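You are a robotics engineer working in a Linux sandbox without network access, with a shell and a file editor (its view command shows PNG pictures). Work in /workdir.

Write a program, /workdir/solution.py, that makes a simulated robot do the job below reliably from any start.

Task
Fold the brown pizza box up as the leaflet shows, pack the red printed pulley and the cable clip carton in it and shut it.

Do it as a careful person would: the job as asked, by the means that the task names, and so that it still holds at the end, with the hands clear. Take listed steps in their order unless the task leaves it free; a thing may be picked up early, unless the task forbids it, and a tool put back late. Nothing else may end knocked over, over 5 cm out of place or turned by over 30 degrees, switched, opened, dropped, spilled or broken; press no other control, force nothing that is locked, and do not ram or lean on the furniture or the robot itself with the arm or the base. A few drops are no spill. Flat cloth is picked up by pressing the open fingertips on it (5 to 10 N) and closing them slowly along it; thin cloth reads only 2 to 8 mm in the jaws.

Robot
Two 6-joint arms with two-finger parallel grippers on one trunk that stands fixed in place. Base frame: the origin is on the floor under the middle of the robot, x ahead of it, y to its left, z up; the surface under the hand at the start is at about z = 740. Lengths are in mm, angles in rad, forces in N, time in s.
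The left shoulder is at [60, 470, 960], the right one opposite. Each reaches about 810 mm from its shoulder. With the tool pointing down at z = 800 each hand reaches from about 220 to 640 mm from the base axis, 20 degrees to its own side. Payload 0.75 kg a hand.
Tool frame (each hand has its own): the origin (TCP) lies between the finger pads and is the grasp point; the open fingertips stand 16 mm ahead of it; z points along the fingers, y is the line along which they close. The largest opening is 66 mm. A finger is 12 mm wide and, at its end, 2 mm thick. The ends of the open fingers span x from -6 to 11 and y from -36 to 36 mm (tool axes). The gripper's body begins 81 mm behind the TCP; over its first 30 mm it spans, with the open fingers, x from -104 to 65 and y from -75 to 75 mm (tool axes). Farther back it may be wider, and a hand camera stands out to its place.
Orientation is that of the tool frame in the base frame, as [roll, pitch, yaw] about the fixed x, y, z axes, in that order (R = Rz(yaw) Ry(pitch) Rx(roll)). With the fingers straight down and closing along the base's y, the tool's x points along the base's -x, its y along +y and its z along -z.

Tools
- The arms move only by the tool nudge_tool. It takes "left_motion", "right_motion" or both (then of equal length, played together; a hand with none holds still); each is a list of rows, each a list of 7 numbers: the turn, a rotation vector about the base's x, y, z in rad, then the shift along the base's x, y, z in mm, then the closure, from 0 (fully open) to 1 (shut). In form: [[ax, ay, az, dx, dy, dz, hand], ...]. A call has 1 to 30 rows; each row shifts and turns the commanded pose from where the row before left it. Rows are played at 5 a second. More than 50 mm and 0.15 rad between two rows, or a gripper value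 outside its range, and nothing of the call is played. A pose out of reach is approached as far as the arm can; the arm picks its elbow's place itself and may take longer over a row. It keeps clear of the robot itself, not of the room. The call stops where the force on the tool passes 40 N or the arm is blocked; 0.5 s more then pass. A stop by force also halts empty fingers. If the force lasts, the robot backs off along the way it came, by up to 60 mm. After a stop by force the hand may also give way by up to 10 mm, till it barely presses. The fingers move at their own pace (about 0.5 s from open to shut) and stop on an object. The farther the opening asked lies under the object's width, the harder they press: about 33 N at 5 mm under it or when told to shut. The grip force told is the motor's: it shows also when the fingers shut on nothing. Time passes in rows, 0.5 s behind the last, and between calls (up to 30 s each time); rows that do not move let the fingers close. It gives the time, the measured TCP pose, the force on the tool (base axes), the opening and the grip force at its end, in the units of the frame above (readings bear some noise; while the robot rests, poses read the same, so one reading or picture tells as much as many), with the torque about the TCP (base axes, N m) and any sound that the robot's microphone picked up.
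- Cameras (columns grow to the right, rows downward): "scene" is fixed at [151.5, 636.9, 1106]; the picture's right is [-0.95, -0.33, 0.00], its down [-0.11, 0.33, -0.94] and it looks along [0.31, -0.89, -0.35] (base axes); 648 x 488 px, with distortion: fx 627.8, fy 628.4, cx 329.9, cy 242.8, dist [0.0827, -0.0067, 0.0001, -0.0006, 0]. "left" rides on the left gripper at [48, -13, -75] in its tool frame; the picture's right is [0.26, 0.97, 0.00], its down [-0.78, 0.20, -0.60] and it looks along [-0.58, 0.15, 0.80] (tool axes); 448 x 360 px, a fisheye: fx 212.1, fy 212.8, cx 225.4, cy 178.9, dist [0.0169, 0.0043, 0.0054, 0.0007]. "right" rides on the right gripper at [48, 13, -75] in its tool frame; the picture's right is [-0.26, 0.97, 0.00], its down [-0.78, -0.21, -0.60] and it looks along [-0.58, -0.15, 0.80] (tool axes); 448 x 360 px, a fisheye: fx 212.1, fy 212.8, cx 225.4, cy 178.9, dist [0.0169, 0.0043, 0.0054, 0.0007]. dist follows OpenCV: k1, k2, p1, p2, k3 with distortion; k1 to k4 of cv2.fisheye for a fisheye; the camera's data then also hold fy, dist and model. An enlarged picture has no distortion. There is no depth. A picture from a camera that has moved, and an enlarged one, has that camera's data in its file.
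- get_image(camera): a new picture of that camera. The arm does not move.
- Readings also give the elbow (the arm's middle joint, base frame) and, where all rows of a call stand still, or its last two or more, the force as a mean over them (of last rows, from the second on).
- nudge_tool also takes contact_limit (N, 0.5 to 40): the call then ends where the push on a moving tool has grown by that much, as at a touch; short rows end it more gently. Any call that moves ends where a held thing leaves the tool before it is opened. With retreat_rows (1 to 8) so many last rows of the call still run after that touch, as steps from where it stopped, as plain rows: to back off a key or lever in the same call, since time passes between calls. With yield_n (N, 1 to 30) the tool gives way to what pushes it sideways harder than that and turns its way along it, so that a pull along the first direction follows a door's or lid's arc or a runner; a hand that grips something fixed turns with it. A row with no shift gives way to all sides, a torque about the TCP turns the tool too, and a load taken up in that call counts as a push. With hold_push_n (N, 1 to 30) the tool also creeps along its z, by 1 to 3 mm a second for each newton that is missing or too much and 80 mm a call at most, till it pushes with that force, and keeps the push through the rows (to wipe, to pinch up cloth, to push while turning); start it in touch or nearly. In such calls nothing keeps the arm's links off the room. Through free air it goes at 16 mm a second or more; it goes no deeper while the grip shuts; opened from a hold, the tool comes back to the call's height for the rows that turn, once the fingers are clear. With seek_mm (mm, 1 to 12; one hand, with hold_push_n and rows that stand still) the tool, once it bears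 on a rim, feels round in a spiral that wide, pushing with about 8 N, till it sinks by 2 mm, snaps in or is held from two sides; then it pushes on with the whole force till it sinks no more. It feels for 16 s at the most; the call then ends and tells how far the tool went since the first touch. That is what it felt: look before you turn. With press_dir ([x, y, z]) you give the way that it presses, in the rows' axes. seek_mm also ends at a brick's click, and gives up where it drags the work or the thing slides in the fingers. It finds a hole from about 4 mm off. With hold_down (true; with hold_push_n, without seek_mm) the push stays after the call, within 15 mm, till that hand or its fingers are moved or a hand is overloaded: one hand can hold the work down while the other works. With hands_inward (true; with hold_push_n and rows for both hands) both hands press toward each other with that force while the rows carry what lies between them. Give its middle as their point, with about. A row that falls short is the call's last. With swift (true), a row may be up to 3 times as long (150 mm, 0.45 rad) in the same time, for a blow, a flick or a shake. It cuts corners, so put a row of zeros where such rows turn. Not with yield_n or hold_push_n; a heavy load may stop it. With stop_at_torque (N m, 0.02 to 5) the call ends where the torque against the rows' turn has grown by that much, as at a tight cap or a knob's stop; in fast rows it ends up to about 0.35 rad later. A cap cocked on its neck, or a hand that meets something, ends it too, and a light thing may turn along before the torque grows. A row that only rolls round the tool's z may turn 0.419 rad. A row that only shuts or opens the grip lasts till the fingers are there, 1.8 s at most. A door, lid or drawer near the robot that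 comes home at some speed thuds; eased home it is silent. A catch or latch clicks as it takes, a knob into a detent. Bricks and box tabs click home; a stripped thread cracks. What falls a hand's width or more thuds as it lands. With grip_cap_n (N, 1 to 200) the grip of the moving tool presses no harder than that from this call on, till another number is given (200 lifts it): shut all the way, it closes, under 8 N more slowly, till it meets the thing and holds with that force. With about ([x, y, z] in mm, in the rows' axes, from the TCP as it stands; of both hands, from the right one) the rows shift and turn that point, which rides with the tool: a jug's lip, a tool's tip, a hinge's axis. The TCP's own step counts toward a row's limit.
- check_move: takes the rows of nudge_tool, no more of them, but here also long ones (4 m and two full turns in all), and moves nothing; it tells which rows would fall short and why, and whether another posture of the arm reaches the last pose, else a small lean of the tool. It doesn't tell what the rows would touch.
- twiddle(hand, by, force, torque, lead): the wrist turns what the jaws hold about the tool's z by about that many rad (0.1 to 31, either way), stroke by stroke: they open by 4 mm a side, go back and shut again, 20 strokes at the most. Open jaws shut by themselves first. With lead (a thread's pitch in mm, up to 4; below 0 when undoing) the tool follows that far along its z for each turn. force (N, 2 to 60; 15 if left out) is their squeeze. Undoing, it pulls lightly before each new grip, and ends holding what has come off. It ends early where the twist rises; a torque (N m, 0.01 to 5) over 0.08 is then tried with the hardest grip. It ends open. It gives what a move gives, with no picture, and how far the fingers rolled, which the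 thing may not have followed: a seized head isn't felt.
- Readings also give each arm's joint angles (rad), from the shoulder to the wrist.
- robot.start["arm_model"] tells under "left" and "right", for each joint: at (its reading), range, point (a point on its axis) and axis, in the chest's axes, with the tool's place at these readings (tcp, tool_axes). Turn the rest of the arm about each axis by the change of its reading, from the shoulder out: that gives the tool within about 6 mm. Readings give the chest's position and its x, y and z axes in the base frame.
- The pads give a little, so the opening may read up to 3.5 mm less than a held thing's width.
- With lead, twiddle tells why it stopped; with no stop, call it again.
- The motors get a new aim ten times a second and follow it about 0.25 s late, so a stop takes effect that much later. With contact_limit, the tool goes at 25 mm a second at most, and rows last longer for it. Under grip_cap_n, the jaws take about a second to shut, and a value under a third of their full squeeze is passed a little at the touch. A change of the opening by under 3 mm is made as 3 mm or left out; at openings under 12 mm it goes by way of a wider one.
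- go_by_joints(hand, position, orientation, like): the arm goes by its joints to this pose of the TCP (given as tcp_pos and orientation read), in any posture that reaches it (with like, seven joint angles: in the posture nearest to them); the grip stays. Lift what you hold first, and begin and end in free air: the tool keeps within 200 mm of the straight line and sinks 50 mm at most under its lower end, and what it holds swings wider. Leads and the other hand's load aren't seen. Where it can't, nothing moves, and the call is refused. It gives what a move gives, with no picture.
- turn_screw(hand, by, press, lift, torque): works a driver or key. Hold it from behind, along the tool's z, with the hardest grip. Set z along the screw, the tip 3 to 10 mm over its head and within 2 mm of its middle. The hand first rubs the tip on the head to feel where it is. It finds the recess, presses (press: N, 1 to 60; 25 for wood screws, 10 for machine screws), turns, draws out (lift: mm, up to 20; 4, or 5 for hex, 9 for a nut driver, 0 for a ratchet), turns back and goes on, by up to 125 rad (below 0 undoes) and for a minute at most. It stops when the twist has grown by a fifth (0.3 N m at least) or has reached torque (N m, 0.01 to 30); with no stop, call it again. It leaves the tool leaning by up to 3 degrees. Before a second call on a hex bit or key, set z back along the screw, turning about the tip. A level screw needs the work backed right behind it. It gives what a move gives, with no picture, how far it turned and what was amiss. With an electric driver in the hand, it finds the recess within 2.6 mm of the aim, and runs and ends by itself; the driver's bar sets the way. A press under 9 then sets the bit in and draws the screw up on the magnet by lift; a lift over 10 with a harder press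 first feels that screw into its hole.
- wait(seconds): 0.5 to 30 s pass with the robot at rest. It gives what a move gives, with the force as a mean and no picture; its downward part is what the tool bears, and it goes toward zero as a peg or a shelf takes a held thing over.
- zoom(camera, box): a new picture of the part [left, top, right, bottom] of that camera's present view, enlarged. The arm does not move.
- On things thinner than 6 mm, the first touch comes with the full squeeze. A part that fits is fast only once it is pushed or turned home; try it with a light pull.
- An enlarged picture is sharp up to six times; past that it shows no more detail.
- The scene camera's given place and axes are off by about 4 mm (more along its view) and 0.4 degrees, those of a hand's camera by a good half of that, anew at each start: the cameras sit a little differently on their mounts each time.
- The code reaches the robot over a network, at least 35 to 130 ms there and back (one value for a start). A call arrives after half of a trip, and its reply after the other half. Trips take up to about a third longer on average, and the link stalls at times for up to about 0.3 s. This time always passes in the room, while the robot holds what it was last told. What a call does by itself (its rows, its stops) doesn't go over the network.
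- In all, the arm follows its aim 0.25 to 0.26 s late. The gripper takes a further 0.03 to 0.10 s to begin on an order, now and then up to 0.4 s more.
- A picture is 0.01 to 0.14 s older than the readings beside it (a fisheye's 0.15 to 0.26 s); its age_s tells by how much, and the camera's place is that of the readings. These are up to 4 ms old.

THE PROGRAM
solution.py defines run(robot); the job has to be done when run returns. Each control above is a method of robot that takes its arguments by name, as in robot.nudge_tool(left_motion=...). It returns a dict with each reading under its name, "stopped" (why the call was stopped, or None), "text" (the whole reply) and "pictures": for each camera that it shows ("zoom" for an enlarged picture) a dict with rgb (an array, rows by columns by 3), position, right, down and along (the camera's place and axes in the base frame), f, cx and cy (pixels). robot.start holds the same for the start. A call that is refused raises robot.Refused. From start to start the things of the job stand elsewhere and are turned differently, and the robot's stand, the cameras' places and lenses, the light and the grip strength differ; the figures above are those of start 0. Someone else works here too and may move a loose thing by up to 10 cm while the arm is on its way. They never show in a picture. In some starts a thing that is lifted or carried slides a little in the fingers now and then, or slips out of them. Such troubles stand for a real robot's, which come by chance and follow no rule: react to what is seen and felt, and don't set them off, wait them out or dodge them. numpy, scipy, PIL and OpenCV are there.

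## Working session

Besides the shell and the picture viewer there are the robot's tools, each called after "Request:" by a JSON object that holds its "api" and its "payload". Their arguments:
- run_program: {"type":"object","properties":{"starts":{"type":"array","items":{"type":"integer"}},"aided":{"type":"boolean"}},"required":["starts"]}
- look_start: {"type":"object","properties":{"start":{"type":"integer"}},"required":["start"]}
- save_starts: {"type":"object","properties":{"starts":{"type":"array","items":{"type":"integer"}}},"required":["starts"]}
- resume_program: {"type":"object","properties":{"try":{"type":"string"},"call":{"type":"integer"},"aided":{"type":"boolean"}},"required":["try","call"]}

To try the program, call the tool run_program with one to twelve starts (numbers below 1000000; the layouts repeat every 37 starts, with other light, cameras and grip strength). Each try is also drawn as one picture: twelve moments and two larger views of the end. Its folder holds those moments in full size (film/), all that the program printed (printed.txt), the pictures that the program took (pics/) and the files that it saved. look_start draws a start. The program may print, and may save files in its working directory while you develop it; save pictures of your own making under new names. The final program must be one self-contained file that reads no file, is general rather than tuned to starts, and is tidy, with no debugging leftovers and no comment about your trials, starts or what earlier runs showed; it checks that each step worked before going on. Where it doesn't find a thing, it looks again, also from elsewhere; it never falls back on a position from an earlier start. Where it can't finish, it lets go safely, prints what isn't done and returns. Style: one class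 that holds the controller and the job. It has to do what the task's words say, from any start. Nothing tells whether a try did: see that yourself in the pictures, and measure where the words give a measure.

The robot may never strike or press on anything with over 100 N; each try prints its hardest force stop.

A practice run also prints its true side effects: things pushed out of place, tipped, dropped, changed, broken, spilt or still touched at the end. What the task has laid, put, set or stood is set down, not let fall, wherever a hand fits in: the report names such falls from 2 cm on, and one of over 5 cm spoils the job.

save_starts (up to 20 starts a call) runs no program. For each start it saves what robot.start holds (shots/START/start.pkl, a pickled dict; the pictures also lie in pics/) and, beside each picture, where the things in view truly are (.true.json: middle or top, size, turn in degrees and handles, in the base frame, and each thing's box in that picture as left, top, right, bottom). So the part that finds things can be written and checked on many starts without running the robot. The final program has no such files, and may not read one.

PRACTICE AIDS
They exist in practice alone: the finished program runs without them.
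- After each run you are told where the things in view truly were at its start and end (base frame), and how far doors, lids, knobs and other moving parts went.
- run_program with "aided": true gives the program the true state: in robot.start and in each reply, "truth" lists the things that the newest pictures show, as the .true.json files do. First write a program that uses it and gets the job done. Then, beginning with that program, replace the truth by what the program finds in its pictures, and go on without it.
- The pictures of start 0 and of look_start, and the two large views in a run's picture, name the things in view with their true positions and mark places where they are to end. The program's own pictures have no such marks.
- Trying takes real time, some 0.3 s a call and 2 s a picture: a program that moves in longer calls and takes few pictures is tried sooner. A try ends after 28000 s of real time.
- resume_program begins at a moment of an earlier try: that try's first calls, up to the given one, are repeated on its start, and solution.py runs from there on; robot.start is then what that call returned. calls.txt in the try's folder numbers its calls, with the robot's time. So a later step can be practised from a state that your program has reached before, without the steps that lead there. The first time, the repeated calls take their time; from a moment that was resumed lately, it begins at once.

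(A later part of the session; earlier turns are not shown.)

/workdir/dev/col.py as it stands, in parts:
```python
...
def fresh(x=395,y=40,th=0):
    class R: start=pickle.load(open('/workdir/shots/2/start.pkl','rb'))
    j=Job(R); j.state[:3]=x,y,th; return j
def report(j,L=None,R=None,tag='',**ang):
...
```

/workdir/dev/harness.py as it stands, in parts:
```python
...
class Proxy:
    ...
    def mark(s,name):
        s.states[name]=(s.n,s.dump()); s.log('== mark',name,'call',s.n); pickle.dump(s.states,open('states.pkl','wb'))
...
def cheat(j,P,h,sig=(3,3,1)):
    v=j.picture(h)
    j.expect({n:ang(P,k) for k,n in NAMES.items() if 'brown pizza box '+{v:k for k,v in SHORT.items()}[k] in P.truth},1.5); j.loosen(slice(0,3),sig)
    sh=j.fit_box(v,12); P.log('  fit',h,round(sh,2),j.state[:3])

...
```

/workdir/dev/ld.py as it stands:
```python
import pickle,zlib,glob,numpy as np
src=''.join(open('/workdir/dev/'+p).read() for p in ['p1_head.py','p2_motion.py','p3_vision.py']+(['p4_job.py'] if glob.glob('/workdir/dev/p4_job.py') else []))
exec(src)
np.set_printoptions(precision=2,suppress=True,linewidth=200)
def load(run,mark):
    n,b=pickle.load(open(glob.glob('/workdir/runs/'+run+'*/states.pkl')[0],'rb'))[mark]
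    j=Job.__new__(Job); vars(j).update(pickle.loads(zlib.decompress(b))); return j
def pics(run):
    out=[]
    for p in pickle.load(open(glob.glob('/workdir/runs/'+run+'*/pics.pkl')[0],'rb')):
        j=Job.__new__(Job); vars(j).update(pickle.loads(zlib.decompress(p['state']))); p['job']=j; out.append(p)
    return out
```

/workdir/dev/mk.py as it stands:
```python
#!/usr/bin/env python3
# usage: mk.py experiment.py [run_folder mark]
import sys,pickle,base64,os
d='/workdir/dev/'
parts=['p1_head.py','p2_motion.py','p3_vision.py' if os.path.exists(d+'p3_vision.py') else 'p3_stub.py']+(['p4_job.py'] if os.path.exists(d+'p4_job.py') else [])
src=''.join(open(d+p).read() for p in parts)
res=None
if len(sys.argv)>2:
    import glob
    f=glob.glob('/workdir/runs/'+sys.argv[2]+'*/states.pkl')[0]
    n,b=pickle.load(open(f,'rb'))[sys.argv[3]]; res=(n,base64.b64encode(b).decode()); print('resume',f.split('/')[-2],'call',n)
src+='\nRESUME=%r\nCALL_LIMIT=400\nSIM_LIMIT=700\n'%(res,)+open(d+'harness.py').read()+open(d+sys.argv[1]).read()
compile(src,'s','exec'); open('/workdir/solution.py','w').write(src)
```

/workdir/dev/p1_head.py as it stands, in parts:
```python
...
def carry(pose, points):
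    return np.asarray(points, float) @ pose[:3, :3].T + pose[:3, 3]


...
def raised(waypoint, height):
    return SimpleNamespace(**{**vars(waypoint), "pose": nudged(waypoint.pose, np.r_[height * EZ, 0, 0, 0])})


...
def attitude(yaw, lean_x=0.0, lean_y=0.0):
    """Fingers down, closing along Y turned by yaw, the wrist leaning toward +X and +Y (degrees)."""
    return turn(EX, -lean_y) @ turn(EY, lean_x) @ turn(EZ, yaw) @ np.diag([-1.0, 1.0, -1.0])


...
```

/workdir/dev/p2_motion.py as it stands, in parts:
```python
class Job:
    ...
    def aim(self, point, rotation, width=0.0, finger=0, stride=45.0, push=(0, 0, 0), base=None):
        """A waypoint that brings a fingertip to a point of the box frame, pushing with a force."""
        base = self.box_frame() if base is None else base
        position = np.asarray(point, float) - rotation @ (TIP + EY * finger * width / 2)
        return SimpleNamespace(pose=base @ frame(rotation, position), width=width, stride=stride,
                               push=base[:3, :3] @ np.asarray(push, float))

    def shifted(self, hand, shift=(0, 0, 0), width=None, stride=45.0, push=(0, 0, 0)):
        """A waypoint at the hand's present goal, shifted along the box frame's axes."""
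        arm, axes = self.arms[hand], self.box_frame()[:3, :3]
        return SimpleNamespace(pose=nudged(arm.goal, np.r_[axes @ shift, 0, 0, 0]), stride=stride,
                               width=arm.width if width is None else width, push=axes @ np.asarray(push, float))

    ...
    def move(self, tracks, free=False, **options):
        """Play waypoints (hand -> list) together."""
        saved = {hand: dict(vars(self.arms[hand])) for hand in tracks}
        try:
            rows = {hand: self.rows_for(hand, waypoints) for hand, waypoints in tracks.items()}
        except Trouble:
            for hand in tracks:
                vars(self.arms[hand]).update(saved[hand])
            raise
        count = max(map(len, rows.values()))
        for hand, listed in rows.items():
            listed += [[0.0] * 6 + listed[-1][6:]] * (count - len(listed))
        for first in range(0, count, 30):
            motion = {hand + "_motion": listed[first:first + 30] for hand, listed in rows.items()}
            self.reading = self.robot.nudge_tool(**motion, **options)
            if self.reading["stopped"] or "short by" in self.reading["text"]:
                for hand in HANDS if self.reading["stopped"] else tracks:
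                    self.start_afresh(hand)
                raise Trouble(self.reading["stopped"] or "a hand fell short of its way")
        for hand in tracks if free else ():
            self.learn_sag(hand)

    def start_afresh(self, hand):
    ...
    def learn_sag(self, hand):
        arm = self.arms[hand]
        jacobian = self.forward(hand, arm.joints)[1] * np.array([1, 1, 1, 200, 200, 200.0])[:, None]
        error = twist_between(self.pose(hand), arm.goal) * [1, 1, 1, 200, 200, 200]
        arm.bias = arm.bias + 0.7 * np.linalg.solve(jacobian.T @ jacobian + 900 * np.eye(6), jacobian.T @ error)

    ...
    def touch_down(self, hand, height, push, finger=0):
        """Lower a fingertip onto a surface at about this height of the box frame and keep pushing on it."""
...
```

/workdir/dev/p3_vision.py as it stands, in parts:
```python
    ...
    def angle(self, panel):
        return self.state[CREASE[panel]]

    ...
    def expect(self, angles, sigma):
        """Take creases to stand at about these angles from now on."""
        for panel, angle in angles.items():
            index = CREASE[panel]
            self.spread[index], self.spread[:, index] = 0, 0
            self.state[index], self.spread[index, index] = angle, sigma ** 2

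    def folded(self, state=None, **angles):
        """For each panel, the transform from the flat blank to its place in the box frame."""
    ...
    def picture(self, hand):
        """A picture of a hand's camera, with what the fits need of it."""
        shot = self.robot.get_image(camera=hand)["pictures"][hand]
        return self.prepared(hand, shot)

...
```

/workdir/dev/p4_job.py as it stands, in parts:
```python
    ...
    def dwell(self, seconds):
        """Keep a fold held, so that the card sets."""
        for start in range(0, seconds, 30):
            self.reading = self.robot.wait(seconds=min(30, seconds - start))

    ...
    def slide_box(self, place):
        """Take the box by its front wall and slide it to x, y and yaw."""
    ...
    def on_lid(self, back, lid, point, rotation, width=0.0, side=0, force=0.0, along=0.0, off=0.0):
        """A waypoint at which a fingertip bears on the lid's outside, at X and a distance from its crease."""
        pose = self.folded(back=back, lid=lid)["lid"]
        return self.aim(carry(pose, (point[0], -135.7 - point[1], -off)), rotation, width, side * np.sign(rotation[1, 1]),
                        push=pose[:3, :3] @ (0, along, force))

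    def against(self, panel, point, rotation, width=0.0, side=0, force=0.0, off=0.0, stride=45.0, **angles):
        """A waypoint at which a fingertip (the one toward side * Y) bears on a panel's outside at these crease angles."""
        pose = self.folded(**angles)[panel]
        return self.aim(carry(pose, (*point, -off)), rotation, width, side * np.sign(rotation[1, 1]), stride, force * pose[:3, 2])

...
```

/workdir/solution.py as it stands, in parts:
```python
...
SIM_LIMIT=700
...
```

View /tmp/v.png

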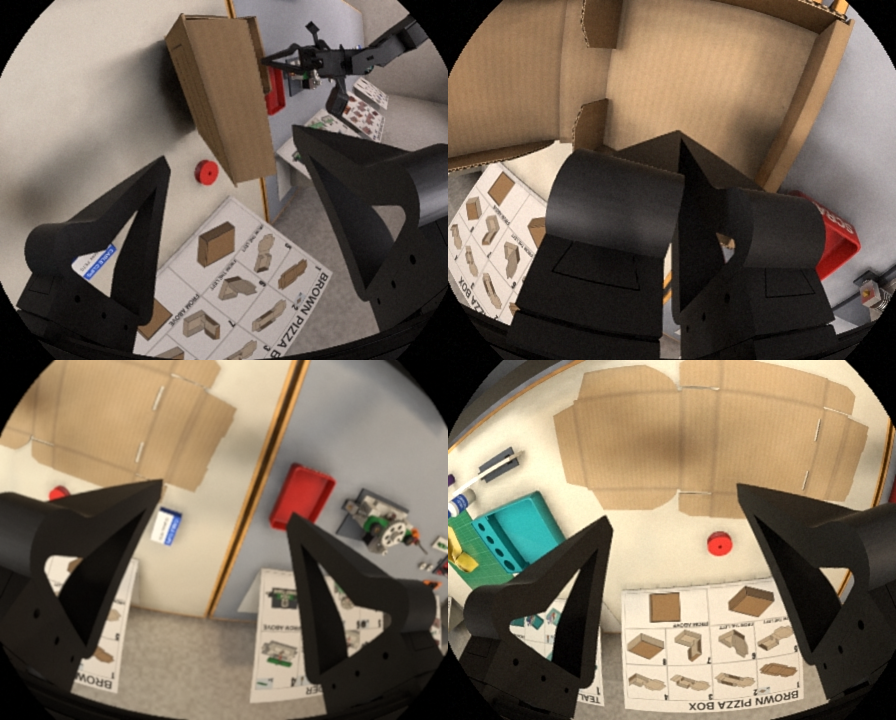

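```bash
cd /workdir/dev; cat > e26.py <<'E'
CALL_LIMIT=200; SIM_LIMIT=460
def experiment(j,P):
    j.move({'right':[j.aim((0,-380,200),attitude(0,0,-40),66)]},free=True)
    j.slide_box((380,60,0))
    j.move({'left':[j.aim((0,90,130),attitude(0,0,25),66)]},free=True)
    cheat(j,P,'left'); cheat(j,P,'right')
    P.mark('ready')
    L=attitude(0,0,50)
    j.move({'left':[j.aim((0,80,90),L),j.aim((0,80,62),L)]},free=True)
    j.touch_down('left',52,12)
    def on(b,l,f=0,al=0,off=0,s=135):
        return j.on_lid(b,l,(0,s),attitude(0,0,np.interp(b+l,[60,150],[-60,-40])),0,0,f,al,off)
    b,l=j.angle('back'),j.angle('lid')
    j.move({'right':[on(b-8,l,s=200),on(b-8,l)]},free=True)
    for seg in (((55,18),(65,22),(75,26),(85,30),(90,35)),((90,42),(90,48)),((90,54),(90,60))):
        j.move({'right':[on(b,l,2,-1) for b,l in seg]}); j.picture('left')
    P.mark('pushed')
    F=j.angle('flap')
    def fl(l,f,force=0,off=0,b=88):
        return j.against('flap',(0,-321),L,0,0,force,off,back=b,lid=l,flap=f)
    j.move({'left':[j.shifted('left'),j.aim((0,120,70),L),j.aim((0,125,150),L),fl(62,F,off=12)]},free=True)
    j.picture('left')
    j.move({'left':[fl(64,F+8,2)]}); j.picture('left')
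    R=attitude(0,0,-45)
    j.move({'right':[on(90,60,off=15),j.aim((0,-100,100),R),j.aim((0,-108,44),R)]},free=True); j.picture('left')
    j.move({'right':[j.aim((0,-88,44),R,stride=6,push=(0,2,0))]}); j.picture('left')
    P.mark('backstop')
    for l,f,force in ((66,70,3),(68,85,5),(69,100,7),(71,108,8),(76,108,8),(80,106,8)):
        j.move({'left':[fl(l,f,force)],'right':[j.shifted('right',push=(0,2+force,0))]}); j.picture('left')
    P.mark('tucked')
    j.move({'left':[fl(80,95,2),fl(80,95,0,12),j.aim((0,90,110),attitude(0,0,35)),j.aim((0,62,100),attitude(0,0,20))],'right':[j.shifted('right',push=(0,2,0))]},free=False); j.picture('left')
    j.move({'left':[j.aim((0,62,54),attitude(0,0,20),stride=8,push=(0,0,-5))]}); j.picture('left')
    j.move({'left':[j.aim((0,62,51.7),attitude(0,0,20),stride=8,push=(0,0,-8))]}); j.picture('left')
    P.mark('shut')
    j.dwell(8)
    j.move({'left':[j.aim((0,62,60),attitude(0,0,20),stride=8),j.aim((0,90,150),attitude(0,0,20),66)],'right':[j.aim((0,-110,50),R),j.aim((0,-140,150),R,66)]})
    j.picture('left'); j.dwell(10); j.picture('left'); j.picture('right')
E
./mk.py e26.py 051 back; sed -i 's/(nS|fS|nFE|fFE|FW|WT|IW|nW|fW)/(nS|fS|nFE|fFE|FW|WT|IW)/' ../lj
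```

```text
resume 051_start10 call 258
```

Request:
{"api": "resume_program", "payload": {"try": "051_start10", "call": 258, "aided": true}}

```text
start 10: the program ran to its end; ended at 563 s after 51 calls; force stops 0; side effects: none; picture: runs/052_start10/film.png
truly, at the start (base frame, mm): brown pizza box middle [323.0, -103.0, 741.0], turned 148.0 degrees; red printed pulley middle [548.0, 37.0, 748.0], turned 163.0 degrees; brown pizza box inside top [322.0, -105.0, 743.0], turned 148.0 degrees; cable clip carton middle [538.0, -215.0, 748.0], turned -80.0 degrees; brown pizza box right front ear middle [292.0, 48.0, 741.0], turned to -0.0 degrees (shut 90.0, open 0.0); brown pizza box inner wall middle [411.0, 38.0, 741.0], turned to -0.0 degrees (shut 90.0, open 0.0); brown pizza box wall top middle [396.0, 15.0, 741.0], turned to -0.0 degrees (shut 90.0, open 0.0); brown pizza box front wall middle [381.0, -9.0, 741.0], turned to -0.0 degrees (shut 90.0, open 0.0); brown pizza box left back ear middle [354.0, -253.0, 741.0], turned to 0.0 degrees (shut 90.0, open 0.0); brown pizza box left side middle [413.0, -159.0, 741.0], turned to -0.0 degrees (shut 90.0, open 0.0); brown pizza box back wall middle [264.0, -198.0, 741.0], turned to -0.0 degrees (shut 90.0, open 0.0); brown pizza box right side middle [233.0, -47.0, 741.0], turned to 0.0 degrees (shut 90.0, open 0.0); brown pizza box left front ear middle [472.0, -64.0, 741.0], turned to -0.0 degrees (shut 90.0, open 0.0); brown pizza box left lid wing middle [288.0, -341.0, 741.0], turned to 0.0 degrees (shut 90.0, open 0.0); brown pizza box lid middle [208.0, -288.0, 741.0], turned to -0.0 degrees (shut 90.0, open 0.0); red scrap tray middle [455.0, 295.0, 754.0], turned -90.0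 degrees
truly, at the end (base frame, mm): brown pizza box middle [374.0, 14.0, 741.0], turned 180.0 degrees; red printed pulley middle [548.0, 37.0, 748.0], turned 163.0 degrees; cable clip carton middle [538.0, -215.0, 748.0], turned -80.0 degrees; brown pizza box lid flap middle [374.0, 88.0, 799.0], turned to 91.5 degrees (shut 90.0, open 0.0); brown pizza box wall top middle [374.0, 98.0, 791.0], turned to 82.9 degrees (shut 90.0, open 0.0); brown pizza box back wall middle [373.0, -74.0, 766.0], turned to 86.6 degrees (shut 90.0, open 0.0); brown pizza box lid middle [374.0, 5.0, 804.0], turned to 83.5 degrees (shut 90.0, open 0.0); brown pizza box right back ear middle [319.0, -69.0, 767.0], turned to 89.3 degrees (shut 90.0, open 0.0); brown pizza box front wall middle [374.0, 101.0, 766.0], turned to 89.4 degrees (shut 90.0, open 0.0); brown pizza box inner wall middle [374.0, 94.0, 767.0], turned to 96.2 degrees (shut 90.0, open 0.0); brown pizza box right lid wing middle [300.0, 12.0, 787.0], turned to 100.7 degrees (shut 90.0, open 0.0); brown pizza box left side middle [456.0, 14.0, 766.0], turned to 88.8 degrees (shut 90.0, open 0.0); brown pizza box right side middle [292.0, 15.0, 766.0], turned to 88.9 degrees (shut 90.0, open 0.0); red scrap tray middle [455.0, 295.0, 754.0], turned -90.0 degrees; black thumb nut middle [440.0, 438.0, 804.0], turned -90.0 degrees; big white gear middle [440.0, 500.0, 808.0], turned -90.0 degrees
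truly, parts that move: brown pizza box right front ear turns from 90 (shut) to 0 (open) degrees: -0 at the start, -0 to 89.6 on the way, 89.6 at the end; brown pizza box inner wall turns from 90 (shut) to 0 (open) degrees: -0 at the start, -0 to 97.4 on the way, 96.2 at the end; brown pizza box wall top turns from 90 (shut) to 0 (open) degrees: -0 at the start, -0 to 83.4 on the way, 82.9 at the end; brown pizza box front wall turns from 90 (shut) to 0 (open) degrees: -0 at the start, -0 to 89.9 on the way, 89.4 at the end; brown pizza box left back ear turns from 90 (shut) to 0 (open) degrees: 0 at the start, 0 to 93.1 on the way, 89.3 at the end; brown pizza box left side turns from 90 (shut) to 0 (open) degrees: -0 at the start, -0 to 88.9 on the way, 88.8 at the end; brown pizza box back wall turns from 90 (shut) to 0 (open) degrees: -0 at the start, -0 to 90.6 on the way, 86.6 at the end; brown pizza box right side turns from 90 (shut) to 0 (open) degrees: 0 at the start, 0 to 89 on the way, 88.9 at the end
```

```bash
cd /workdir; WW=230 ./lj 052 | awk '/pic/{print; next} {sub(/ b(ox)?\[.*FL=[0-9.]*/,""); print}'
```

```text
052_start10
#259 504s R tip[3.7 -381.5 199.9] lag[3.5 -1.5 -0.1] F[4.5 0.8 -1.7] w66 b[369 143] 4 nBE=93.7 fBE=93.1 BW=43.7 fW=102.3
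#260 505s L tip[0.2 83.1 64.9] lag[0 0.1 2.9] F[0.9 -0.1 2.7] w40
#261 507s L tip[-1.1 83.2 23.4] lag[-1.2 0.2 -0.6] F[2.1 -0.6 6.7] w8
#262 509s L tip[5.9 2.3 23.4] lag[2.1 1.4 0.4] F[-3 5.2 12.1] w8
#263 512s L tip[1.5 83.1 68.2] lag[1.5 -0 -6.8] F[0 0.1 -2.6] w30
#264 513s L tip[3.6 88.6 127.5] lag[3.6 -1.5 -2.5] F[4.4 -3.1 -2.1] w66
#265 pic left b[374 62] -1 LID=16.7 nW=102.4 fW=102.3 FL=51.2
 fit left 0.99 [378 59.4 -0.1]
#266 pic right b[374 62] -1 nBE=93.6 fBE=93.0 LID=16.7 nW=102.4 fW=102.3 FL=51.2
 fit right 0.82 [380.4 61.5 0.1]
== mark ready call 266
#267 515s L tip[0.7 80.1 61.6] lag[0.6 0.1 -0.4] F[0.5 0.2 1.3] w0
#268 516s L tip[0.6 79.7 52.4] lag[0.6 -0.2 0.3] F[-1.9 1.2 6.3] w0
#269 517s L tip[0.7 79.5 52.4] lag[0.7 -0.4 2.3] F[-2.9 1.9 10.7] w0
#270 518s L tip[0.5 79.8 52.6] lag[-0.3 0.4 0.2] F[5.3 -3.1 5.8] w0
#271 520s R tip[-2.2 -209 135.6] lag[-2.1 3.4 1.6] F[-2.7 -2 2.4] w0
#272 522s R tip[-3.9 -8.9 157] lag[-3.9 1.4 -4.7] F[-4.3 -5 1.3] w0
#273 pic left box[374 62 743] -1 t1 nBE=93.6 fBE=93.0 BW=90.6 LID=36.5 nW=102.4 fW=102.3 FL=51.2
#274 523s R tip[-2.7 13.7 134.8] lag[-2.8 0.9 -6.8] F[-4.7 -5.9 0.9] w0
#275 pic left box[374 62 743] -1 t1 nBE=93.6 fBE=93.0 BW=90.6 LID=51.1 nW=102.4 fW=102.3 FL=51.2
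#276 524s R tip[-1.9 29.9 110.8] lag[-1.9 0.4 -8.1] F[-4.4 -6.8 0.8] w0
#277 pic left box[374 62 743] -1 t1 nBE=93.6 fBE=93.0 BW=90.6 LID=63.8 nW=102.4 fW=102.2 FL=51.2
== mark pushed call 277
#278 526s L tip[-1.3 78.3 135.6] lag[-1.3 -0.2 -0.6] F[-2.6 1.6 1.6] w0
#279 pic left b[374 67] 0 nBE=93.5 fBE=93.0 BW=90.6 LID=62.9 nW=102.4 fW=102.2 FL=51.2
#280 527s L tip[-1.1 75.3 114.7] lag[-1 -0.1 -1.7] F[0 1.3 2.8] w0
#281 pic left b[373 64] 0 fBE=93.0 BW=90.6 LID=65.6 nW=102.4 fW=102.2 FL=51.2
#282 529s R tip[-0.5 -106.7 42.3] lag[-0.7 1.3 -1.7] F[0.5 0.8 1.5] w0
#283 pic left b[373 63] 0 nBE=93.5 fBE=93.0 BW=90.6 LID=65.6 nW=102.4 fW=102.2 FL=51.2
#284 530s R tip[-2.7 -87.3 42.1] lag[-2.7 0.7 -1.9] F[-3.5 -5.1 1.9] w0
#285 pic left b[373 64] 0 nBE=93.5 fBE=93.0 BW=90.6 LID=65.6 nW=102.4 fW=102.2 FL=53.0
== mark backstop call 285
#286 532s L tip[-1.1 76.4 105.4] lag[-1.2 1.2 -1.7] F[0.6 3.4 4.1] w0 R tip[-2.5 -87.4 42] lag[-2.5 0.6 -2] F[-3.2 -7.3 1.9] w0
#287 pic left b[373 64] 0 nBE=93.5 fBE=93.0 BW=90.4 LID=68.2 nW=102.4 fW=102.2 FL=67.5
#288 532s L tip[0.8 75.8 96.2] lag[0.7 3.3 -1.6] F[-3.1 10.7 5.2] w0 R tip[-2.3 -87.6 41.9] lag[-2.3 0.5 -2.1] F[-4 -13.6 2.5] w0
#289 pic left b[374 65] -1 nBE=93.5 fBE=93.0 BW=88.5 LID=75.3 nW=102.4 fW=102.2 FL=63.9
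#290 533s L tip[4.3 75.4 90.7] lag[4 7.4 -1.8] F[-3.5 15.1 7.1] w0 R tip[-0.5 -89 41.6] lag[-0.6 -0.9 -2.3] F[-3.8 -15 1.1] w0
#291 pic left box[377 66 744] -1 t2 nBE=89.3 fBE=89.3 BW=86.3 LID=80.9 nW=102.2 fW=102.0 FL=60.9
#292 534s L tip[6.9 75.2 85.3] lag[6.5 8.9 -1.2] F[-2.8 16 5.9] w0 R tip[1.2 -90 41.3] lag[1.1 -1.9 -2.6] F[-1.5 -14.2 3.9] w0
#293 pic left box[379 66 748] -2 t4 nBE=89.3 fBE=89.3 BW=86.7 LID=85.1 nW=101.8 fW=101.6 FL=59.6
#294 536s L tip[7.2 77.1 74.3] lag[6.8 8.3 1.4] F[1 14.5 4.3] w0 R tip[2.1 -89.9 41.4] lag[2 -1.8 -2.6] F[-3.3 -16.5 5.3] w0
#295 pic left box[379 65 745] -1 t2 nBE=89.3 fBE=89.3 BW=86.9 LID=87.3 nW=101.7 fW=101.5 FL=48.6
#296 536s L tip[5.2 77.6 63.1] lag[4.8 6.8 1.2] F[1 13.6 5.3] w0 R tip[1.7 -88.7 41.7] lag[1.6 -0.7 -2.3] F[-3.5 -14.7 5.2] w0
#297 pic left b[378 64] -1 nBE=89.4 fBE=89.4 BW=87.1 LID=89.0 nW=101.6 fW=101.4 FL=35.0
== mark tucked call 297
#298 539s L tip[5.1 70.7 100] lag[5 8.7 0.1] F[-3.7 7.6 2.1] w0 R tip[0.7 -87.6 41.6] lag[0.6 0.4 -2.3] F[0.7 -2.6 1.5] w0
#299 pic left b[377 66] -1 nBE=89.2 fBE=89.2 BW=84.8 LID=72.0 nW=101.6 fW=101.4 FL=99.7
#300 541s L tip[5.9 79.6 49.7] lag[5.9 17.3 -4.2] F[-1.1 10.8 9.3] w0
#301 pic left b[378 64] -1 nBE=89.3 fBE=89.3 BW=86.9 LID=87.9 nW=101.4 fW=101.2 FL=93.2
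#302 542s L tip[6.2 79.1 49.3] lag[6.2 16.9 -2.3] F[-3.4 12.4 16.8] w0
#303 pic left b[378 64] -1 nBE=89.3 fBE=89.3 BW=86.9 LID=88.0 nW=101.3 fW=101.2 FL=93.7
== mark shut call 303
#304 550s L tip[6.8 78.4 49] lag[6.7 16.2 -2.7] F[-1.3 10.3 17.6] w0 R tip[2.7 -89.3 41.8] lag[2.6 -1.3 -2.2] F[-0.3 -6 4.4] w0
#305 552s L tip[1.2 90.3 148.8] lag[1.2 0.4 -1.2] F[-0.3 -0.3 -2.3] w66 R tip[2.9 -141.3 146] lag[2.9 -1.3 -3.9] F[3.3 3.2 -1.6] w66
#306 pic left b[374 14] 0 nBE=89.3 fBE=89.3 BW=86.6 LID=83.5 nW=100.7 fW=100.6 FL=91.5
#307 563s L tip[2.2 89.8 152.7] lag[2.2 -0.1 2.6] F[1.9 -1.3 -0.4] w66 R tip[1.8 -142 146.9] lag[1.8 -1.9 -3.1] F[2.1 2.4 -1.4] w66
#308 pic left b[374 14] 0 nBE=89.3 fBE=89.3 BW=86.6 LID=83.5 nW=100.7 fW=100.6 FL=91.5
#309 pic right b[374 14] 0 nBE=89.3 fBE=89.3 BW=86.6 LID=83.5 nW=100.7 fW=100.6 FL=91.5
08:54:28
```

View /workdir/runs/052_start10/film.png

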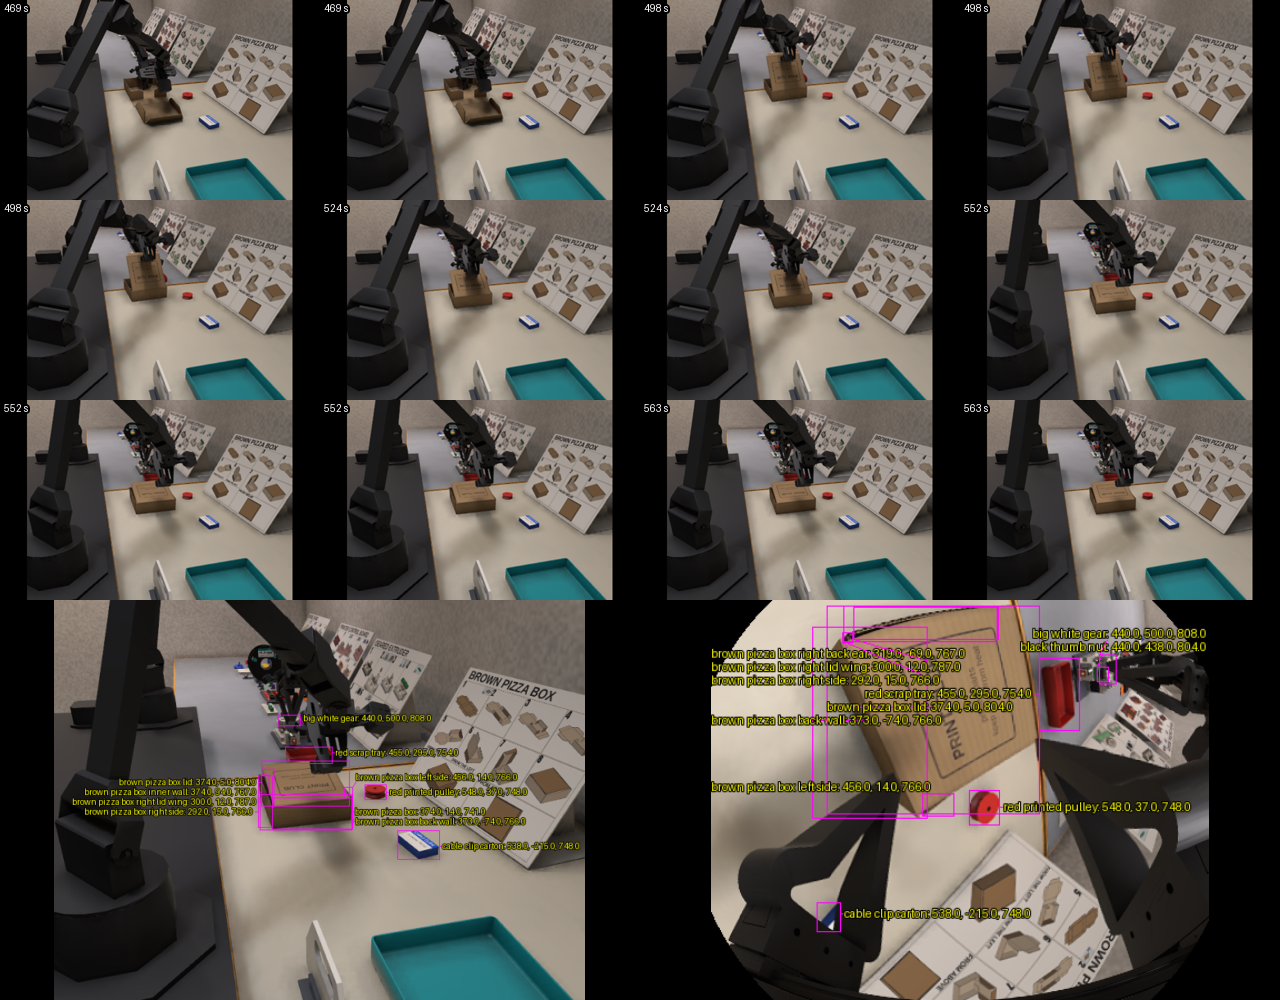

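```bash
cd /workdir/dev; cat >> p4_job.py <<'E'

    def astride(self, lid, flap, force=0.0, off=0.0, back=89):
        """A waypoint with one fingertip on the lid and the other on its flap, which it pushes in."""
        poses = self.folded(back=back, lid=lid, flap=flap)
        top, front = carry(poses["lid"], (0, -278, 0)), carry(poses["flap"], (0, -327, -off))
        _, ahead, up = front - top
        return self.aim((top + front) / 2, attitude(0, 0, np.degrees(np.arctan2(-up, ahead))), np.hypot(ahead, up),
                        push=poses["lid"][:3, :3] @ (0, force, 1))
E
cat > e27.py <<'E'
CALL_LIMIT=200; SIM_LIMIT=460
def experiment(j,P):
    L=attitude(0,0,50)
    j.move({'left':[j.aim((0,80,90),L),j.aim((0,80,62),L)]},free=True)
    j.touch_down('left',52,12)
    def on(b,l,f=0,al=0,off=0,s=110):
        return j.on_lid(b,l,(0,s),attitude(0,0,np.interp(b+l,[60,150],[-62,-45])),0,0,f,al,off)
    b,l=j.angle('back'),j.angle('lid')
    j.move({'right':[on(b-8,l,s=200),on(b-8,l,s=150),on(b-5,l,s=130)]},free=True)
    j.move({'right':[on(b,l,2,-1) for b,l in ((55,18),(65,22),(75,26),(85,30),(90,35))]},free=True)
    j.move({'right':[on(b,l,2,-1) for b,l in ((90,42),(90,48),(90,54))]},free=True)
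    j.picture('left')
    P.mark('pushed')
    F=j.angle('flap')
    j.move({'left':[j.shifted('left'),j.aim((0,125,70),L),j.aim((0,130,170),attitude(0,0,25),44),raised(j.astride(54,F,off=3),20)]},free=True)
    j.picture('left')
    j.move({'left':[j.astride(l,F,off=3) for l in (56,60,64,66)]},free=True); j.picture('left')
    R=attitude(0,0,-45)
    j.move({'right':[on(90,54,off=15),j.aim((0,-100,100),R),j.aim((0,-108,46),R)]},free=True); j.picture('left')
    j.move({'right':[j.aim((0,-88,46),R,stride=6,push=(0,1,0))]}); j.picture('left')
    P.mark('backstop')
    for l,f,force in ((67,65,2),(68,80,4),(69,95,6),(71,108,7),(76,108,7),(79.5,106,7)):
        j.move({'left':[j.astride(l,f,force)],'right':[j.shifted('right',push=(0,1+force,0))]}); j.picture('left')
    P.mark('tucked')
    top=carry(j.folded(back=89,lid=80)['lid'],(0,-278,0))
    j.move({'left':[j.aim(top,attitude(0,0,a),30,-1) for a in (40,20,0)],'right':[j.shifted('right',push=(0,2,0))]}); j.picture('left')
    j.move({'left':[j.aim((0,54,56),attitude(0,0,0),30,-1,stride=5,push=(0,0,-5))]}); j.picture('left')
    j.move({'left':[j.aim((0,54,51.7),attitude(0,0,0),30,-1,stride=5,push=(0,0,-10))]}); j.picture('left')
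    P.mark('shut')
    j.dwell(10)
    j.move({'left':[j.shifted('left'),j.shifted('left',(0,0,8),stride=4),j.aim((0,90,150),attitude(0,0,20),30)]}); j.picture('left')
    j.move({'right':[j.aim((0,-110,50),R),j.aim((0,-140,150),R)]})
    j.picture('left'); j.dwell(10); j.picture('left'); j.picture('right')
E
./mk.py e27.py 052 ready; cat > ../lp <<'E'
#!/bin/bash
WW=230 /workdir/lj $1 | awk '/pic/{print; next} {sub(/ b(ox)?\[[^!]*/,""); print}'
E
chmod +x ../lp
```

```text
resume 052_start10 call 266
```

Request:
{"api": "resume_program", "payload": {"try": "052_start10", "call": 266, "aided": true}}

```text
start 10: the program ran to its end; ended at 543 s after 32 calls; force stops 1, the hardest at 40 N; side effects: order box back is still touched; order box lid is still touched; order box flap is still touched; order box roll is still touched; picture: runs/053_start10/film.png
truly, at the start (base frame, mm): brown pizza box middle [323.0, -103.0, 741.0], turned 148.0 degrees; red printed pulley middle [548.0, 37.0, 748.0], turned 163.0 degrees; brown pizza box inside top [322.0, -105.0, 743.0], turned 148.0 degrees; cable clip carton middle [538.0, -215.0, 748.0], turned -80.0 degrees; brown pizza box right front ear middle [292.0, 48.0, 741.0], turned to -0.0 degrees (shut 90.0, open 0.0); brown pizza box inner wall middle [411.0, 38.0, 741.0], turned to -0.0 degrees (shut 90.0, open 0.0); brown pizza box wall top middle [396.0, 15.0, 741.0], turned to -0.0 degrees (shut 90.0, open 0.0); brown pizza box front wall middle [381.0, -9.0, 741.0], turned to -0.0 degrees (shut 90.0, open 0.0); brown pizza box left back ear middle [354.0, -253.0, 741.0], turned to 0.0 degrees (shut 90.0, open 0.0); brown pizza box left side middle [413.0, -159.0, 741.0], turned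 to -0.0 degrees (shut 90.0, open 0.0); brown pizza box back wall middle [264.0, -198.0, 741.0], turned to -0.0 degrees (shut 90.0, open 0.0); brown pizza box right side middle [233.0, -47.0, 741.0], turned to 0.0 degrees (shut 90.0, open 0.0); brown pizza box left front ear middle [472.0, -64.0, 741.0], turned to -0.0 degrees (shut 90.0, open 0.0); brown pizza box left lid wing middle [288.0, -341.0, 741.0], turned to 0.0 degrees (shut 90.0, open 0.0); brown pizza box lid middle [208.0, -288.0, 741.0], turned to -0.0 degrees (shut 90.0, open 0.0); red scrap tray middle [455.0, 295.0, 754.0], turned -90.0 degrees
truly, at the end (base frame, mm): brown pizza box middle [370.0, 75.0, 763.0], turned 178.0 degrees; red printed pulley middle [548.0, 37.0, 748.0], turned 163.0 degrees; cable clip carton middle [538.0, -215.0, 748.0], turned -80.0 degrees; brown pizza box lid flap middle [372.0, 123.0, 816.0], turned to 135.6 degrees (shut 90.0, open 0.0); brown pizza box wall top middle [372.0, 143.0, 832.0], turned to 82.5 degrees (shut 90.0, open 0.0); brown pizza box back wall middle [368.0, -16.0, 765.0], turned to 87.3 degrees (shut 90.0, open 0.0); brown pizza box inner wall middle [372.0, 145.0, 808.0], turned to 96.6 degrees (shut 90.0, open 0.0); brown pizza box front wall middle [372.0, 153.0, 808.0], turned to 89.5 degrees (shut 90.0, open 0.0); brown pizza box lid middle [370.0, 55.0, 811.0], turned to 91.0 degrees (shut 90.0, open 0.0); brown pizza box right front ear middle [320.0, 151.0, 808.0], turned to 89.6 degrees (shut 90.0, open 0.0); brown pizza box right back ear middle [313.0, -11.0, 766.0], turned to 89.6 degrees (shut 90.0, open 0.0); brown pizza box right lid wing middle [297.0, 65.0, 794.0], turned to 101.3 degrees (shut 90.0, open 0.0); brown pizza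 box left side middle [452.0, 66.0, 787.0], turned to 89.0 degrees (shut 90.0, open 0.0); brown pizza box right side middle [288.0, 71.0, 787.0], turned to 89.0 degrees (shut 90.0, open 0.0); red scrap tray middle [455.0, 295.0, 754.0], turned -90.0 degrees; black thumb nut middle [440.0, 438.0, 804.0], turned -90.0 degrees
truly, parts that move: brown pizza box right front ear turns from 90 (shut) to 0 (open) degrees: -0 at the start, -0 to 89.6 on the way, 89.6 at the end; brown pizza box inner wall turns from 90 (shut) to 0 (open) degrees: -0 at the start, -0 to 97.4 on the way, 96.6 at the end; brown pizza box wall top turns from 90 (shut) to 0 (open) degrees: -0 at the start, -0 to 83.4 on the way, 82.5 at the end; brown pizza box front wall turns from 90 (shut) to 0 (open) degrees: -0 at the start, -0 to 89.9 on the way, 89.5 at the end; brown pizza box left back ear turns from 90 (shut) to 0 (open) degrees: 0 at the start, 0 to 93.1 on the way, 93 at the end; brown pizza box left side turns from 90 (shut) to 0 (open) degrees: -0 at the start, -0 to 89 on the way, 89 at the end; brown pizza box back wall turns from 90 (shut) to 0 (open) degrees: -0 at the start, -0 to 90.6 on the way, 87.3 at the end; brown pizza box right side turns from 90 (shut) to 0 (open) degrees: 0 at the start, 0 to 89 on the way, 89 at the end
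EXC Trouble('stopped in row 1 (left hand): the force on the tool passed its limit at 40 N (the readings are from after the stop); the commanded pose is now the measured one')
```

```bash
cd /workdir; ./lp 053
```

```text
053_start10
#267 515s L tip[0.4 80.4 61.6] lag[0.3 0.4 -0.4] F[-0.4 0.1 1.9] w0
#268 516s L tip[-0.4 79.9 52.6] lag[-0.4 -0 0.5] F[-2.8 1.8 7] w0
#269 517s L tip[-0.4 79.8 52.6] lag[-0 -0.1 -0] F[1.5 -1.6 7.2] w0
#270 519s R tip[-2.9 -199.2 137.4] lag[-2.8 3.1 1] F[-3.4 -2.2 2.6] w0
#271 521s R tip[-3.9 -22.8 139.5] lag[-4 1.7 -1.8] F[-3.8 -5.3 1.1] w0
#272 522s R tip[-1.3 3.3 112.5] lag[-1.3 1.7 -3.5] F[-4.2 -4.8 1.3] w0
#273 pic left b[375 62] -1 nBE=93.6 fBE=93.0 BW=90.6 LID=57.1 nW=102.4 fW=102.3 FL=51.2
== mark pushed call 273
#274 525s L tip[13.6 59.3 164.5] lag[13.6 11.2 3.1] F[-1.8 10.4 5.4] w47
#275 pic left b[381 63] 0 nBE=93.5 BW=90.6 LID=56.5 nW=102.4 FL=51.2
#276 527s L tip[1.3 57.3 122.2] lag[1 -6.6 11.1] F[4.4 0.7 10.8] w47
#277 pic left b[372 67] 0 nBE=93.5 BW=90.6 LID=62.2 nW=102.4 FL=51.1
#278 529s R tip[4.1 -107.9 48.4] lag[4.1 0 2.3] F[1.2 0.7 2.2] w0
#279 pic left b[370 64] 1 nBE=93.4 BW=90.6 LID=63.3 nW=102.4 FL=51.4
#280 530s R tip[-1.4 -86.8 46] lag[-1.4 1.1 -0] F[-3.1 -3.6 1.4] w0
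#281 pic left b[370 64] 1 nBE=93.4 BW=90.6 LID=63.4 nW=102.3 FL=51.5
== mark backstop call 281
#282 532s L tip[-10.2 63.4 91.7] lag[-9.8 -0 -12.6] F[4.3 -1.6 -0.4] w44 R tip[-0.9 -86.7 45.8] lag[-0.9 1.2 -0.3] F[-2.7 -4.7 1.6] w0
#283 pic left b[366 64] 2 nBE=93.4 BW=90.5 LID=72.3 nW=102.3 FL=70.7
#284 533s L tip[-12.7 60.3 85.5] lag[-12.2 -1.3 -13.6] F[4.8 1 -0.5] w40 R tip[-1 -86.4 45.7] lag[-1 1.6 -0.3] F[-2.1 -5.6 3.3] w0
#285 pic left b[364 65] 3 nBE=93.4 BW=90.2 LID=74.5 nW=102.3 FL=99.7
#286 534s L tip[-16.1 53.8 82.3] lag[-15.5 -5.2 -12.5] F[1.2 4.4 4.5] w35 R tip[-4.1 -83.1 46.2] lag[-4 4.8 0.1] F[-2.9 -8.4 2.9] w0
#287 pic left b[361 69] 3 nBE=93.4 BW=88.7 LID=72.8 nW=102.3 FL=126.4
#288 536s L tip[-21.5 47.6 77.7] lag[-20.7 -9.7 -11.4] F[-0.7 2.6 2.7] w30 R tip[-9.1 -78.8 46.8] lag[-8.9 9.2 0.7] F[-2 -4 0.5] w0
#289 pic left b[357 73] 3 nBE=93.4 BW=90.0 LID=72.3 nW=102.3 fW=102.2 FL=144.7
#290 537s L tip[-22.3 48.7 67.1] lag[-21.4 -11.3 -9.2] F[-0.1 2.6 2.1] w30 R tip[-9.7 -78.4 46.9] lag[-9.5 9.6 0.8] F[-1.9 -4 1] w0
#291 pic left b[357 73] 3 nBE=93.4 BW=90.6 LID=76.3 nW=102.3 fW=102.2 FL=145.6
#292 538s L tip[-23.7 48.8 59] lag[-23 -13 -8.3] F[1.2 0.9 3.1] w31 R tip[-10.5 -77.2 47] lag[-10.3 10.8 0.9] F[-2.6 -3 1.6] w0
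#293 pic left b[356 74] 3 nBE=93.4 BW=90.6 LID=79.8 nW=102.3 fW=102.2 FL=145.2
== mark tucked call 293
#294 540s L tip[-10.8 48.3 87.6] lag[-10.7 -17.9 8.8] F[-3.7 1.7 17.3] w45 R tip[-1.4 -83.9 46.6] lag[-1.4 4.1 0.5] F[-0.4 -0.9 0] w0
#295 pic left box[365 77 759] 0 t12 nBE=89.3 BW=86.8 LID=85.7 nW=101.8 FL=129.4
#296 542s L tip[-7.3 49.8 78.8] lag[-7.6 -18.3 22.8] F[-6.5 6.4 35] w46
#297 pic left box[368 76 761] -1 t13 nBE=89.4 BW=87.2 LID=91.1 nW=101.5 FL=131.1
#298 543s L tip[-4.5 49.2 82.2] lag[-4.8 -18.7 30.6] F[-1.5 4.5 9.1] w42!! stopped in row 1 (left hand): the force on the tool passed its limit at 40 N (the readi
Traceback (most recent call last):
 File "solution.py", line 793, in run
 try: experiment(j,P)
 ~~~~~~~~~~^^^^^
 File "solution.py", line 853, in experiment
 j.move({'left':[j.aim((0,54,51.7),attitude(0,0,0),30,-1,stride=5,push=(0,0,-10))]}); j.picture('left')
 ~~~~~~^^^^^^^^^^^^^^^^^^^^^^^^^^^^^^^^^^^^^^^^^^^^^^^^^^^^^^^^^^^^^^^^^^^^^^^^^^^^^
 File "solution.py", line 279, in move
 raise Trouble(self.reading["stopped"] or "a hand fell short of its way")
<run_path>.Trouble: stopped in row 1 (left hand): the force on the tool passed its limit at 40 N (the readings are from after the stop); the commanded pose is now the measured one
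08:58:13
```

```bash
cd /workdir/dev; cat > t6.py <<'E'
from col import *
j=fresh(378,60,0)
tray=dict(front=90,rim=85,inner=95,near_wall=89,far_wall=89,near_front_ear=90,far_front_ear=90,near_back_ear=93,far_back_ear=93,near_wing=102,far_wing=102,flap=52)
j.expect({k.replace('_',' '):v for k,v in tray.items()},1)
for s,lean,l in ((110,-47,54),(80,-55,58),(80,-60,58),(70,-58,58)):
    R=j.on_lid(90,l,(0,s),attitude(0,0,lean))
    for up in (20,0):
        report(j,raised(j.astride(l,52,off=3),up),R,str((s,lean,l,up)))
    report(j,j.astride(66,52,off=3),R,'down')
for b,l in ((36,17),(44,17),(60,20)):
    report(j,None,j.on_lid(b,l,(0,80),attitude(0,0,-62)),'start',**tray,back=max(b,44),lid=l)
report(j,j.astride(79,106),j.aim((0,-88,46),attitude(0,0,-45)),'tuck')
report(j,j.aim((0,54,52),attitude(0,0,0),30,-1),j.aim((0,-88,46),attitude(0,0,-45)),'press')
E
python3 t6.py
```

```text
(110, -47, 54, 20) | l q[ 0.9  0.6  1.2 -0.1  1.5  0.9] reach 536 minx 168 z 237 | r q[0.9 0.7 1.4 1.  0.6 0.1] reach 495 minx 182 z 125 | hands (0, rail, rail)
(110, -47, 54, 0) | l q[ 0.9  0.6  1.2 -0.1  1.5  0.9] reach 531 minx 170 z 217 | r q[0.9 0.7 1.4 1.  0.6 0.1] reach 495 minx 182 z 125 | hands (0, rail, rail)
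down | l q[0.8 0.5 1.5 0.  1.1 0.8] reach 480 minx 166 z 193 | r q[0.9 0.7 1.4 1.  0.6 0.1] reach 495 minx 182 z 125 | hands (9, rail, rail)
(80, -55, 58, 20) | l q[ 0.9  0.6  1.3 -0.1  1.4  0.9] reach 518 minx 165 z 230 | r q[ 0.8  0.7  1.6  1.5  0.6 -0.4] reach 464 minx 192 z 86 | hands (35, rail, rail)
(80, -55, 58, 0) | l q[ 0.9  0.6  1.3 -0.1  1.3  0.9] reach 513 minx 168 z 210 | r q[ 0.8  0.7  1.6  1.5  0.6 -0.4] reach 464 minx 192 z 86 | hands (23, rail, rail)
down | l q[0.8 0.5 1.5 0.  1.1 0.8] reach 480 minx 166 z 193 | r q[ 0.8  0.7  1.6  1.5  0.6 -0.4] reach 464 minx 192 z 86 | hands (45, rail, rail)
(80, -60, 58, 20) | l q[ 0.9  0.6  1.3 -0.1  1.4  0.9] reach 518 minx 165 z 230 | r q[ 0.8  0.7  1.6  1.7  0.7 -0.6] reach 457 minx 197 z 75 | hands (44, rail, rail)
(80, -60, 58, 0) | l q[ 0.9  0.6  1.3 -0.1  1.3  0.9] reach 513 minx 168 z 210 | r q[ 0.8  0.7  1.6  1.7  0.7 -0.6] reach 457 minx 197 z 75 | hands (34, rail, rail)
down | l q[0.8 0.5 1.5 0.  1.1 0.8] reach 480 minx 166 z 193 | r q[ 0.8  0.7  1.6  1.7  0.7 -0.6] reach 457 minx 197 z 75 | hands (55, rail, rail)
(70, -58, 58, 20) | l q[ 0.9  0.6  1.3 -0.1  1.4  0.9] reach 518 minx 165 z 230 | r q[ 0.8  0.7  1.6  1.6  0.6 -0.6] reach 454 minx 197 z 74 | hands (50, rail, rail)
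(70, -58, 58, 0) | l q[ 0.9  0.6  1.3 -0.1  1.3  0.9] reach 513 minx 168 z 210 | r q[ 0.8  0.7  1.6  1.6  0.6 -0.6] reach 454 minx 197 z 74 | hands (39, rail, rail)
down | l q[0.8 0.5 1.5 0.  1.1 0.8] reach 480 minx 166 z 193 | r q[ 0.8  0.7  1.6  1.6  0.6 -0.6] reach 454 minx 197 z 74 | hands (59, rail, rail)
start | r q[ 0.5  0.5  2.1  1.7  0.9 -0.9] reach 362 minx 207 z 71 card(30, rail, flap)
start | r q[ 0.5  0.5  2.   1.7  0.9 -0.9] reach 368 minx 200 z 82 card(22, rail, flap)
start | r q[ 0.6  0.5  2.   1.7  0.8 -0.8] reach 386 minx 191 z 100 card(43, rail, lid)
tuck | l q[ 0.5  0.5  2.   1.5  0.8 -0.8] reach 369 minx 203 z 67 | r q[ 0.7  0.7  1.7  1.3  0.6 -0.4] reach 433 minx 199 z 59 | hands (142, finger, finger)
press | l q[0.8 0.6 1.6 0.  1.  0.8] reach 471 minx 179 z 134 | r q[ 0.7  0.7  1.7  1.3  0.6 -0.4] reach 433 minx 199 z 59 | hands (95, rail, rail)
```

```bash
cd /workdir/dev; python3 - <<'E'
s=open('e27.py').read()
s=s.replace("s=110):","s=80):").replace("np.interp(b+l,[60,150],[-62,-45])","-60").replace("[on(b-8,l,s=200),on(b-8,l,s=150),on(b-5,l,s=130)]","[on(b,l,s=190,off=60),on(b,l,s=110,off=40),on(b,l,off=10)]")
s=s.replace("((90,42),(90,48),(90,54))","((90,42),(90,50),(90,56))").replace("astride(54,F","astride(57,F").replace("(56,60,64,66)","(57,60,64,66)").replace("on(90,54,off=15),j.aim((0,-100,100),R)","on(90,56,off=15),j.aim((0,-100,90),attitude(0,0,-55))")
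open('e27.py','w').write(s)
s=open('p2_motion.py').read()
s=s.replace("""        for hand in tracks if free else ():
            self.learn_sag(hand)""","""        for hand in tracks if free else ():
            if np.linalg.norm(self.force(hand)) < 10:
                self.learn_sag(hand)""")
open('p2_motion.py','w').write(s)
E
./mk.py e27.py 052 ready
```

```text
resume 052_start10 call 266
```

Request:
{"api": "resume_program", "payload": {"try": "052_start10", "call": 266, "aided": true}}

```text
start 10: the program ran to its end; ended at 541 s after 30 calls; force stops 0; side effects: order box lid is still touched; picture: runs/054_start10/film.png
truly, at the start (base frame, mm): brown pizza box middle [323.0, -103.0, 741.0], turned 148.0 degrees; red printed pulley middle [548.0, 37.0, 748.0], turned 163.0 degrees; brown pizza box inside top [322.0, -105.0, 743.0], turned 148.0 degrees; cable clip carton middle [538.0, -215.0, 748.0], turned -80.0 degrees; brown pizza box right front ear middle [292.0, 48.0, 741.0], turned to -0.0 degrees (shut 90.0, open 0.0); brown pizza box inner wall middle [411.0, 38.0, 741.0], turned to -0.0 degrees (shut 90.0, open 0.0); brown pizza box wall top middle [396.0, 15.0, 741.0], turned to -0.0 degrees (shut 90.0, open 0.0); brown pizza box front wall middle [381.0, -9.0, 741.0], turned to -0.0 degrees (shut 90.0, open 0.0); brown pizza box left back ear middle [354.0, -253.0, 741.0], turned to 0.0 degrees (shut 90.0, open 0.0); brown pizza box left side middle [413.0, -159.0, 741.0], turned to -0.0 degrees (shut 90.0, open 0.0); brown pizza box back wall middle [264.0, -198.0, 741.0], turned to -0.0 degrees (shut 90.0, open 0.0); brown pizza box right side middle [233.0, -47.0, 741.0], turned to 0.0 degrees (shut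 90.0, open 0.0); brown pizza box left front ear middle [472.0, -64.0, 741.0], turned to -0.0 degrees (shut 90.0, open 0.0); brown pizza box left lid wing middle [288.0, -341.0, 741.0], turned to 0.0 degrees (shut 90.0, open 0.0); brown pizza box lid middle [208.0, -288.0, 741.0], turned to -0.0 degrees (shut 90.0, open 0.0); red scrap tray middle [455.0, 295.0, 754.0], turned -90.0 degrees
truly, at the end (base frame, mm): red printed pulley middle [548.0, 37.0, 748.0], turned 163.0 degrees; cable clip carton middle [538.0, -215.0, 748.0], turned -80.0 degrees; brown pizza box wall top middle [375.0, 156.0, 791.0], turned to 82.6 degrees (shut 90.0, open 0.0); brown pizza box back wall middle [374.0, -14.0, 766.0], turned to 89.8 degrees (shut 90.0, open 0.0); brown pizza box lid flap middle [375.0, 149.0, 770.0], turned to 89.8 degrees (shut 90.0, open 0.0); brown pizza box inner wall middle [375.0, 152.0, 767.0], turned to 96.5 degrees (shut 90.0, open 0.0); brown pizza box front wall middle [375.0, 159.0, 766.0], turned to 89.5 degrees (shut 90.0, open 0.0); brown pizza box right back ear middle [319.0, -10.0, 766.0], turned to 90.0 degrees (shut 90.0, open 0.0); brown pizza box lid middle [375.0, 67.0, 790.0], turned to 90.3 degrees (shut 90.0, open 0.0); brown pizza box right lid wing middle [301.0, 71.0, 772.0], turned to 101.4 degrees (shut 90.0, open 0.0); brown pizza box left side middle [456.0, 72.0, 766.0], turned to 89.1 degrees (shut 90.0, open 0.0); brown pizza box right side middle [293.0, 73.0, 766.0], turned to 89.1 degrees (shut 90.0, open 0.0); red scrap tray middle [455.0, 295.0, 754.0], turned -90.0 degrees; black thumb nut middle [440.0, 438.0, 804.0], turned -90.0 degrees; big white gear middle [440.0, 500.0, 808.0], turned -90.0 degrees; green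 bearing cover middle [440.0, 500.0, 791.0], turned -90.0 degrees
truly, parts that move: brown pizza box right front ear turns from 90 (shut) to 0 (open) degrees: -0 at the start, -0 to 89.6 on the way, 89.6 at the end; brown pizza box inner wall turns from 90 (shut) to 0 (open) degrees: -0 at the start, -0 to 96.6 on the way, 96.5 at the end; brown pizza box wall top turns from 90 (shut) to 0 (open) degrees: -0 at the start, -0 to 82.6 on the way, 82.6 at the end; brown pizza box front wall turns from 90 (shut) to 0 (open) degrees: -0 at the start, -0 to 89.5 on the way, 89.5 at the end; brown pizza box left back ear turns from 90 (shut) to 0 (open) degrees: 0 at the start, 0 to 93 on the way, 93 at the end; brown pizza box left side turns from 90 (shut) to 0 (open) degrees: -0 at the start, -0 to 89.1 on the way, 89.1 at the end; brown pizza box back wall turns from 90 (shut) to 0 (open) degrees: -0 at the start, -0 to 90.6 on the way, 89.8 at the end; brown pizza box right side turns from 90 (shut) to 0 (open) degrees: 0 at the start, 0 to 89.1 on the way, 89.1 at the end
EXC Trouble('stopped in row 5 (left hand): the held thing left the tool; the commanded pose is now the measured one')
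```

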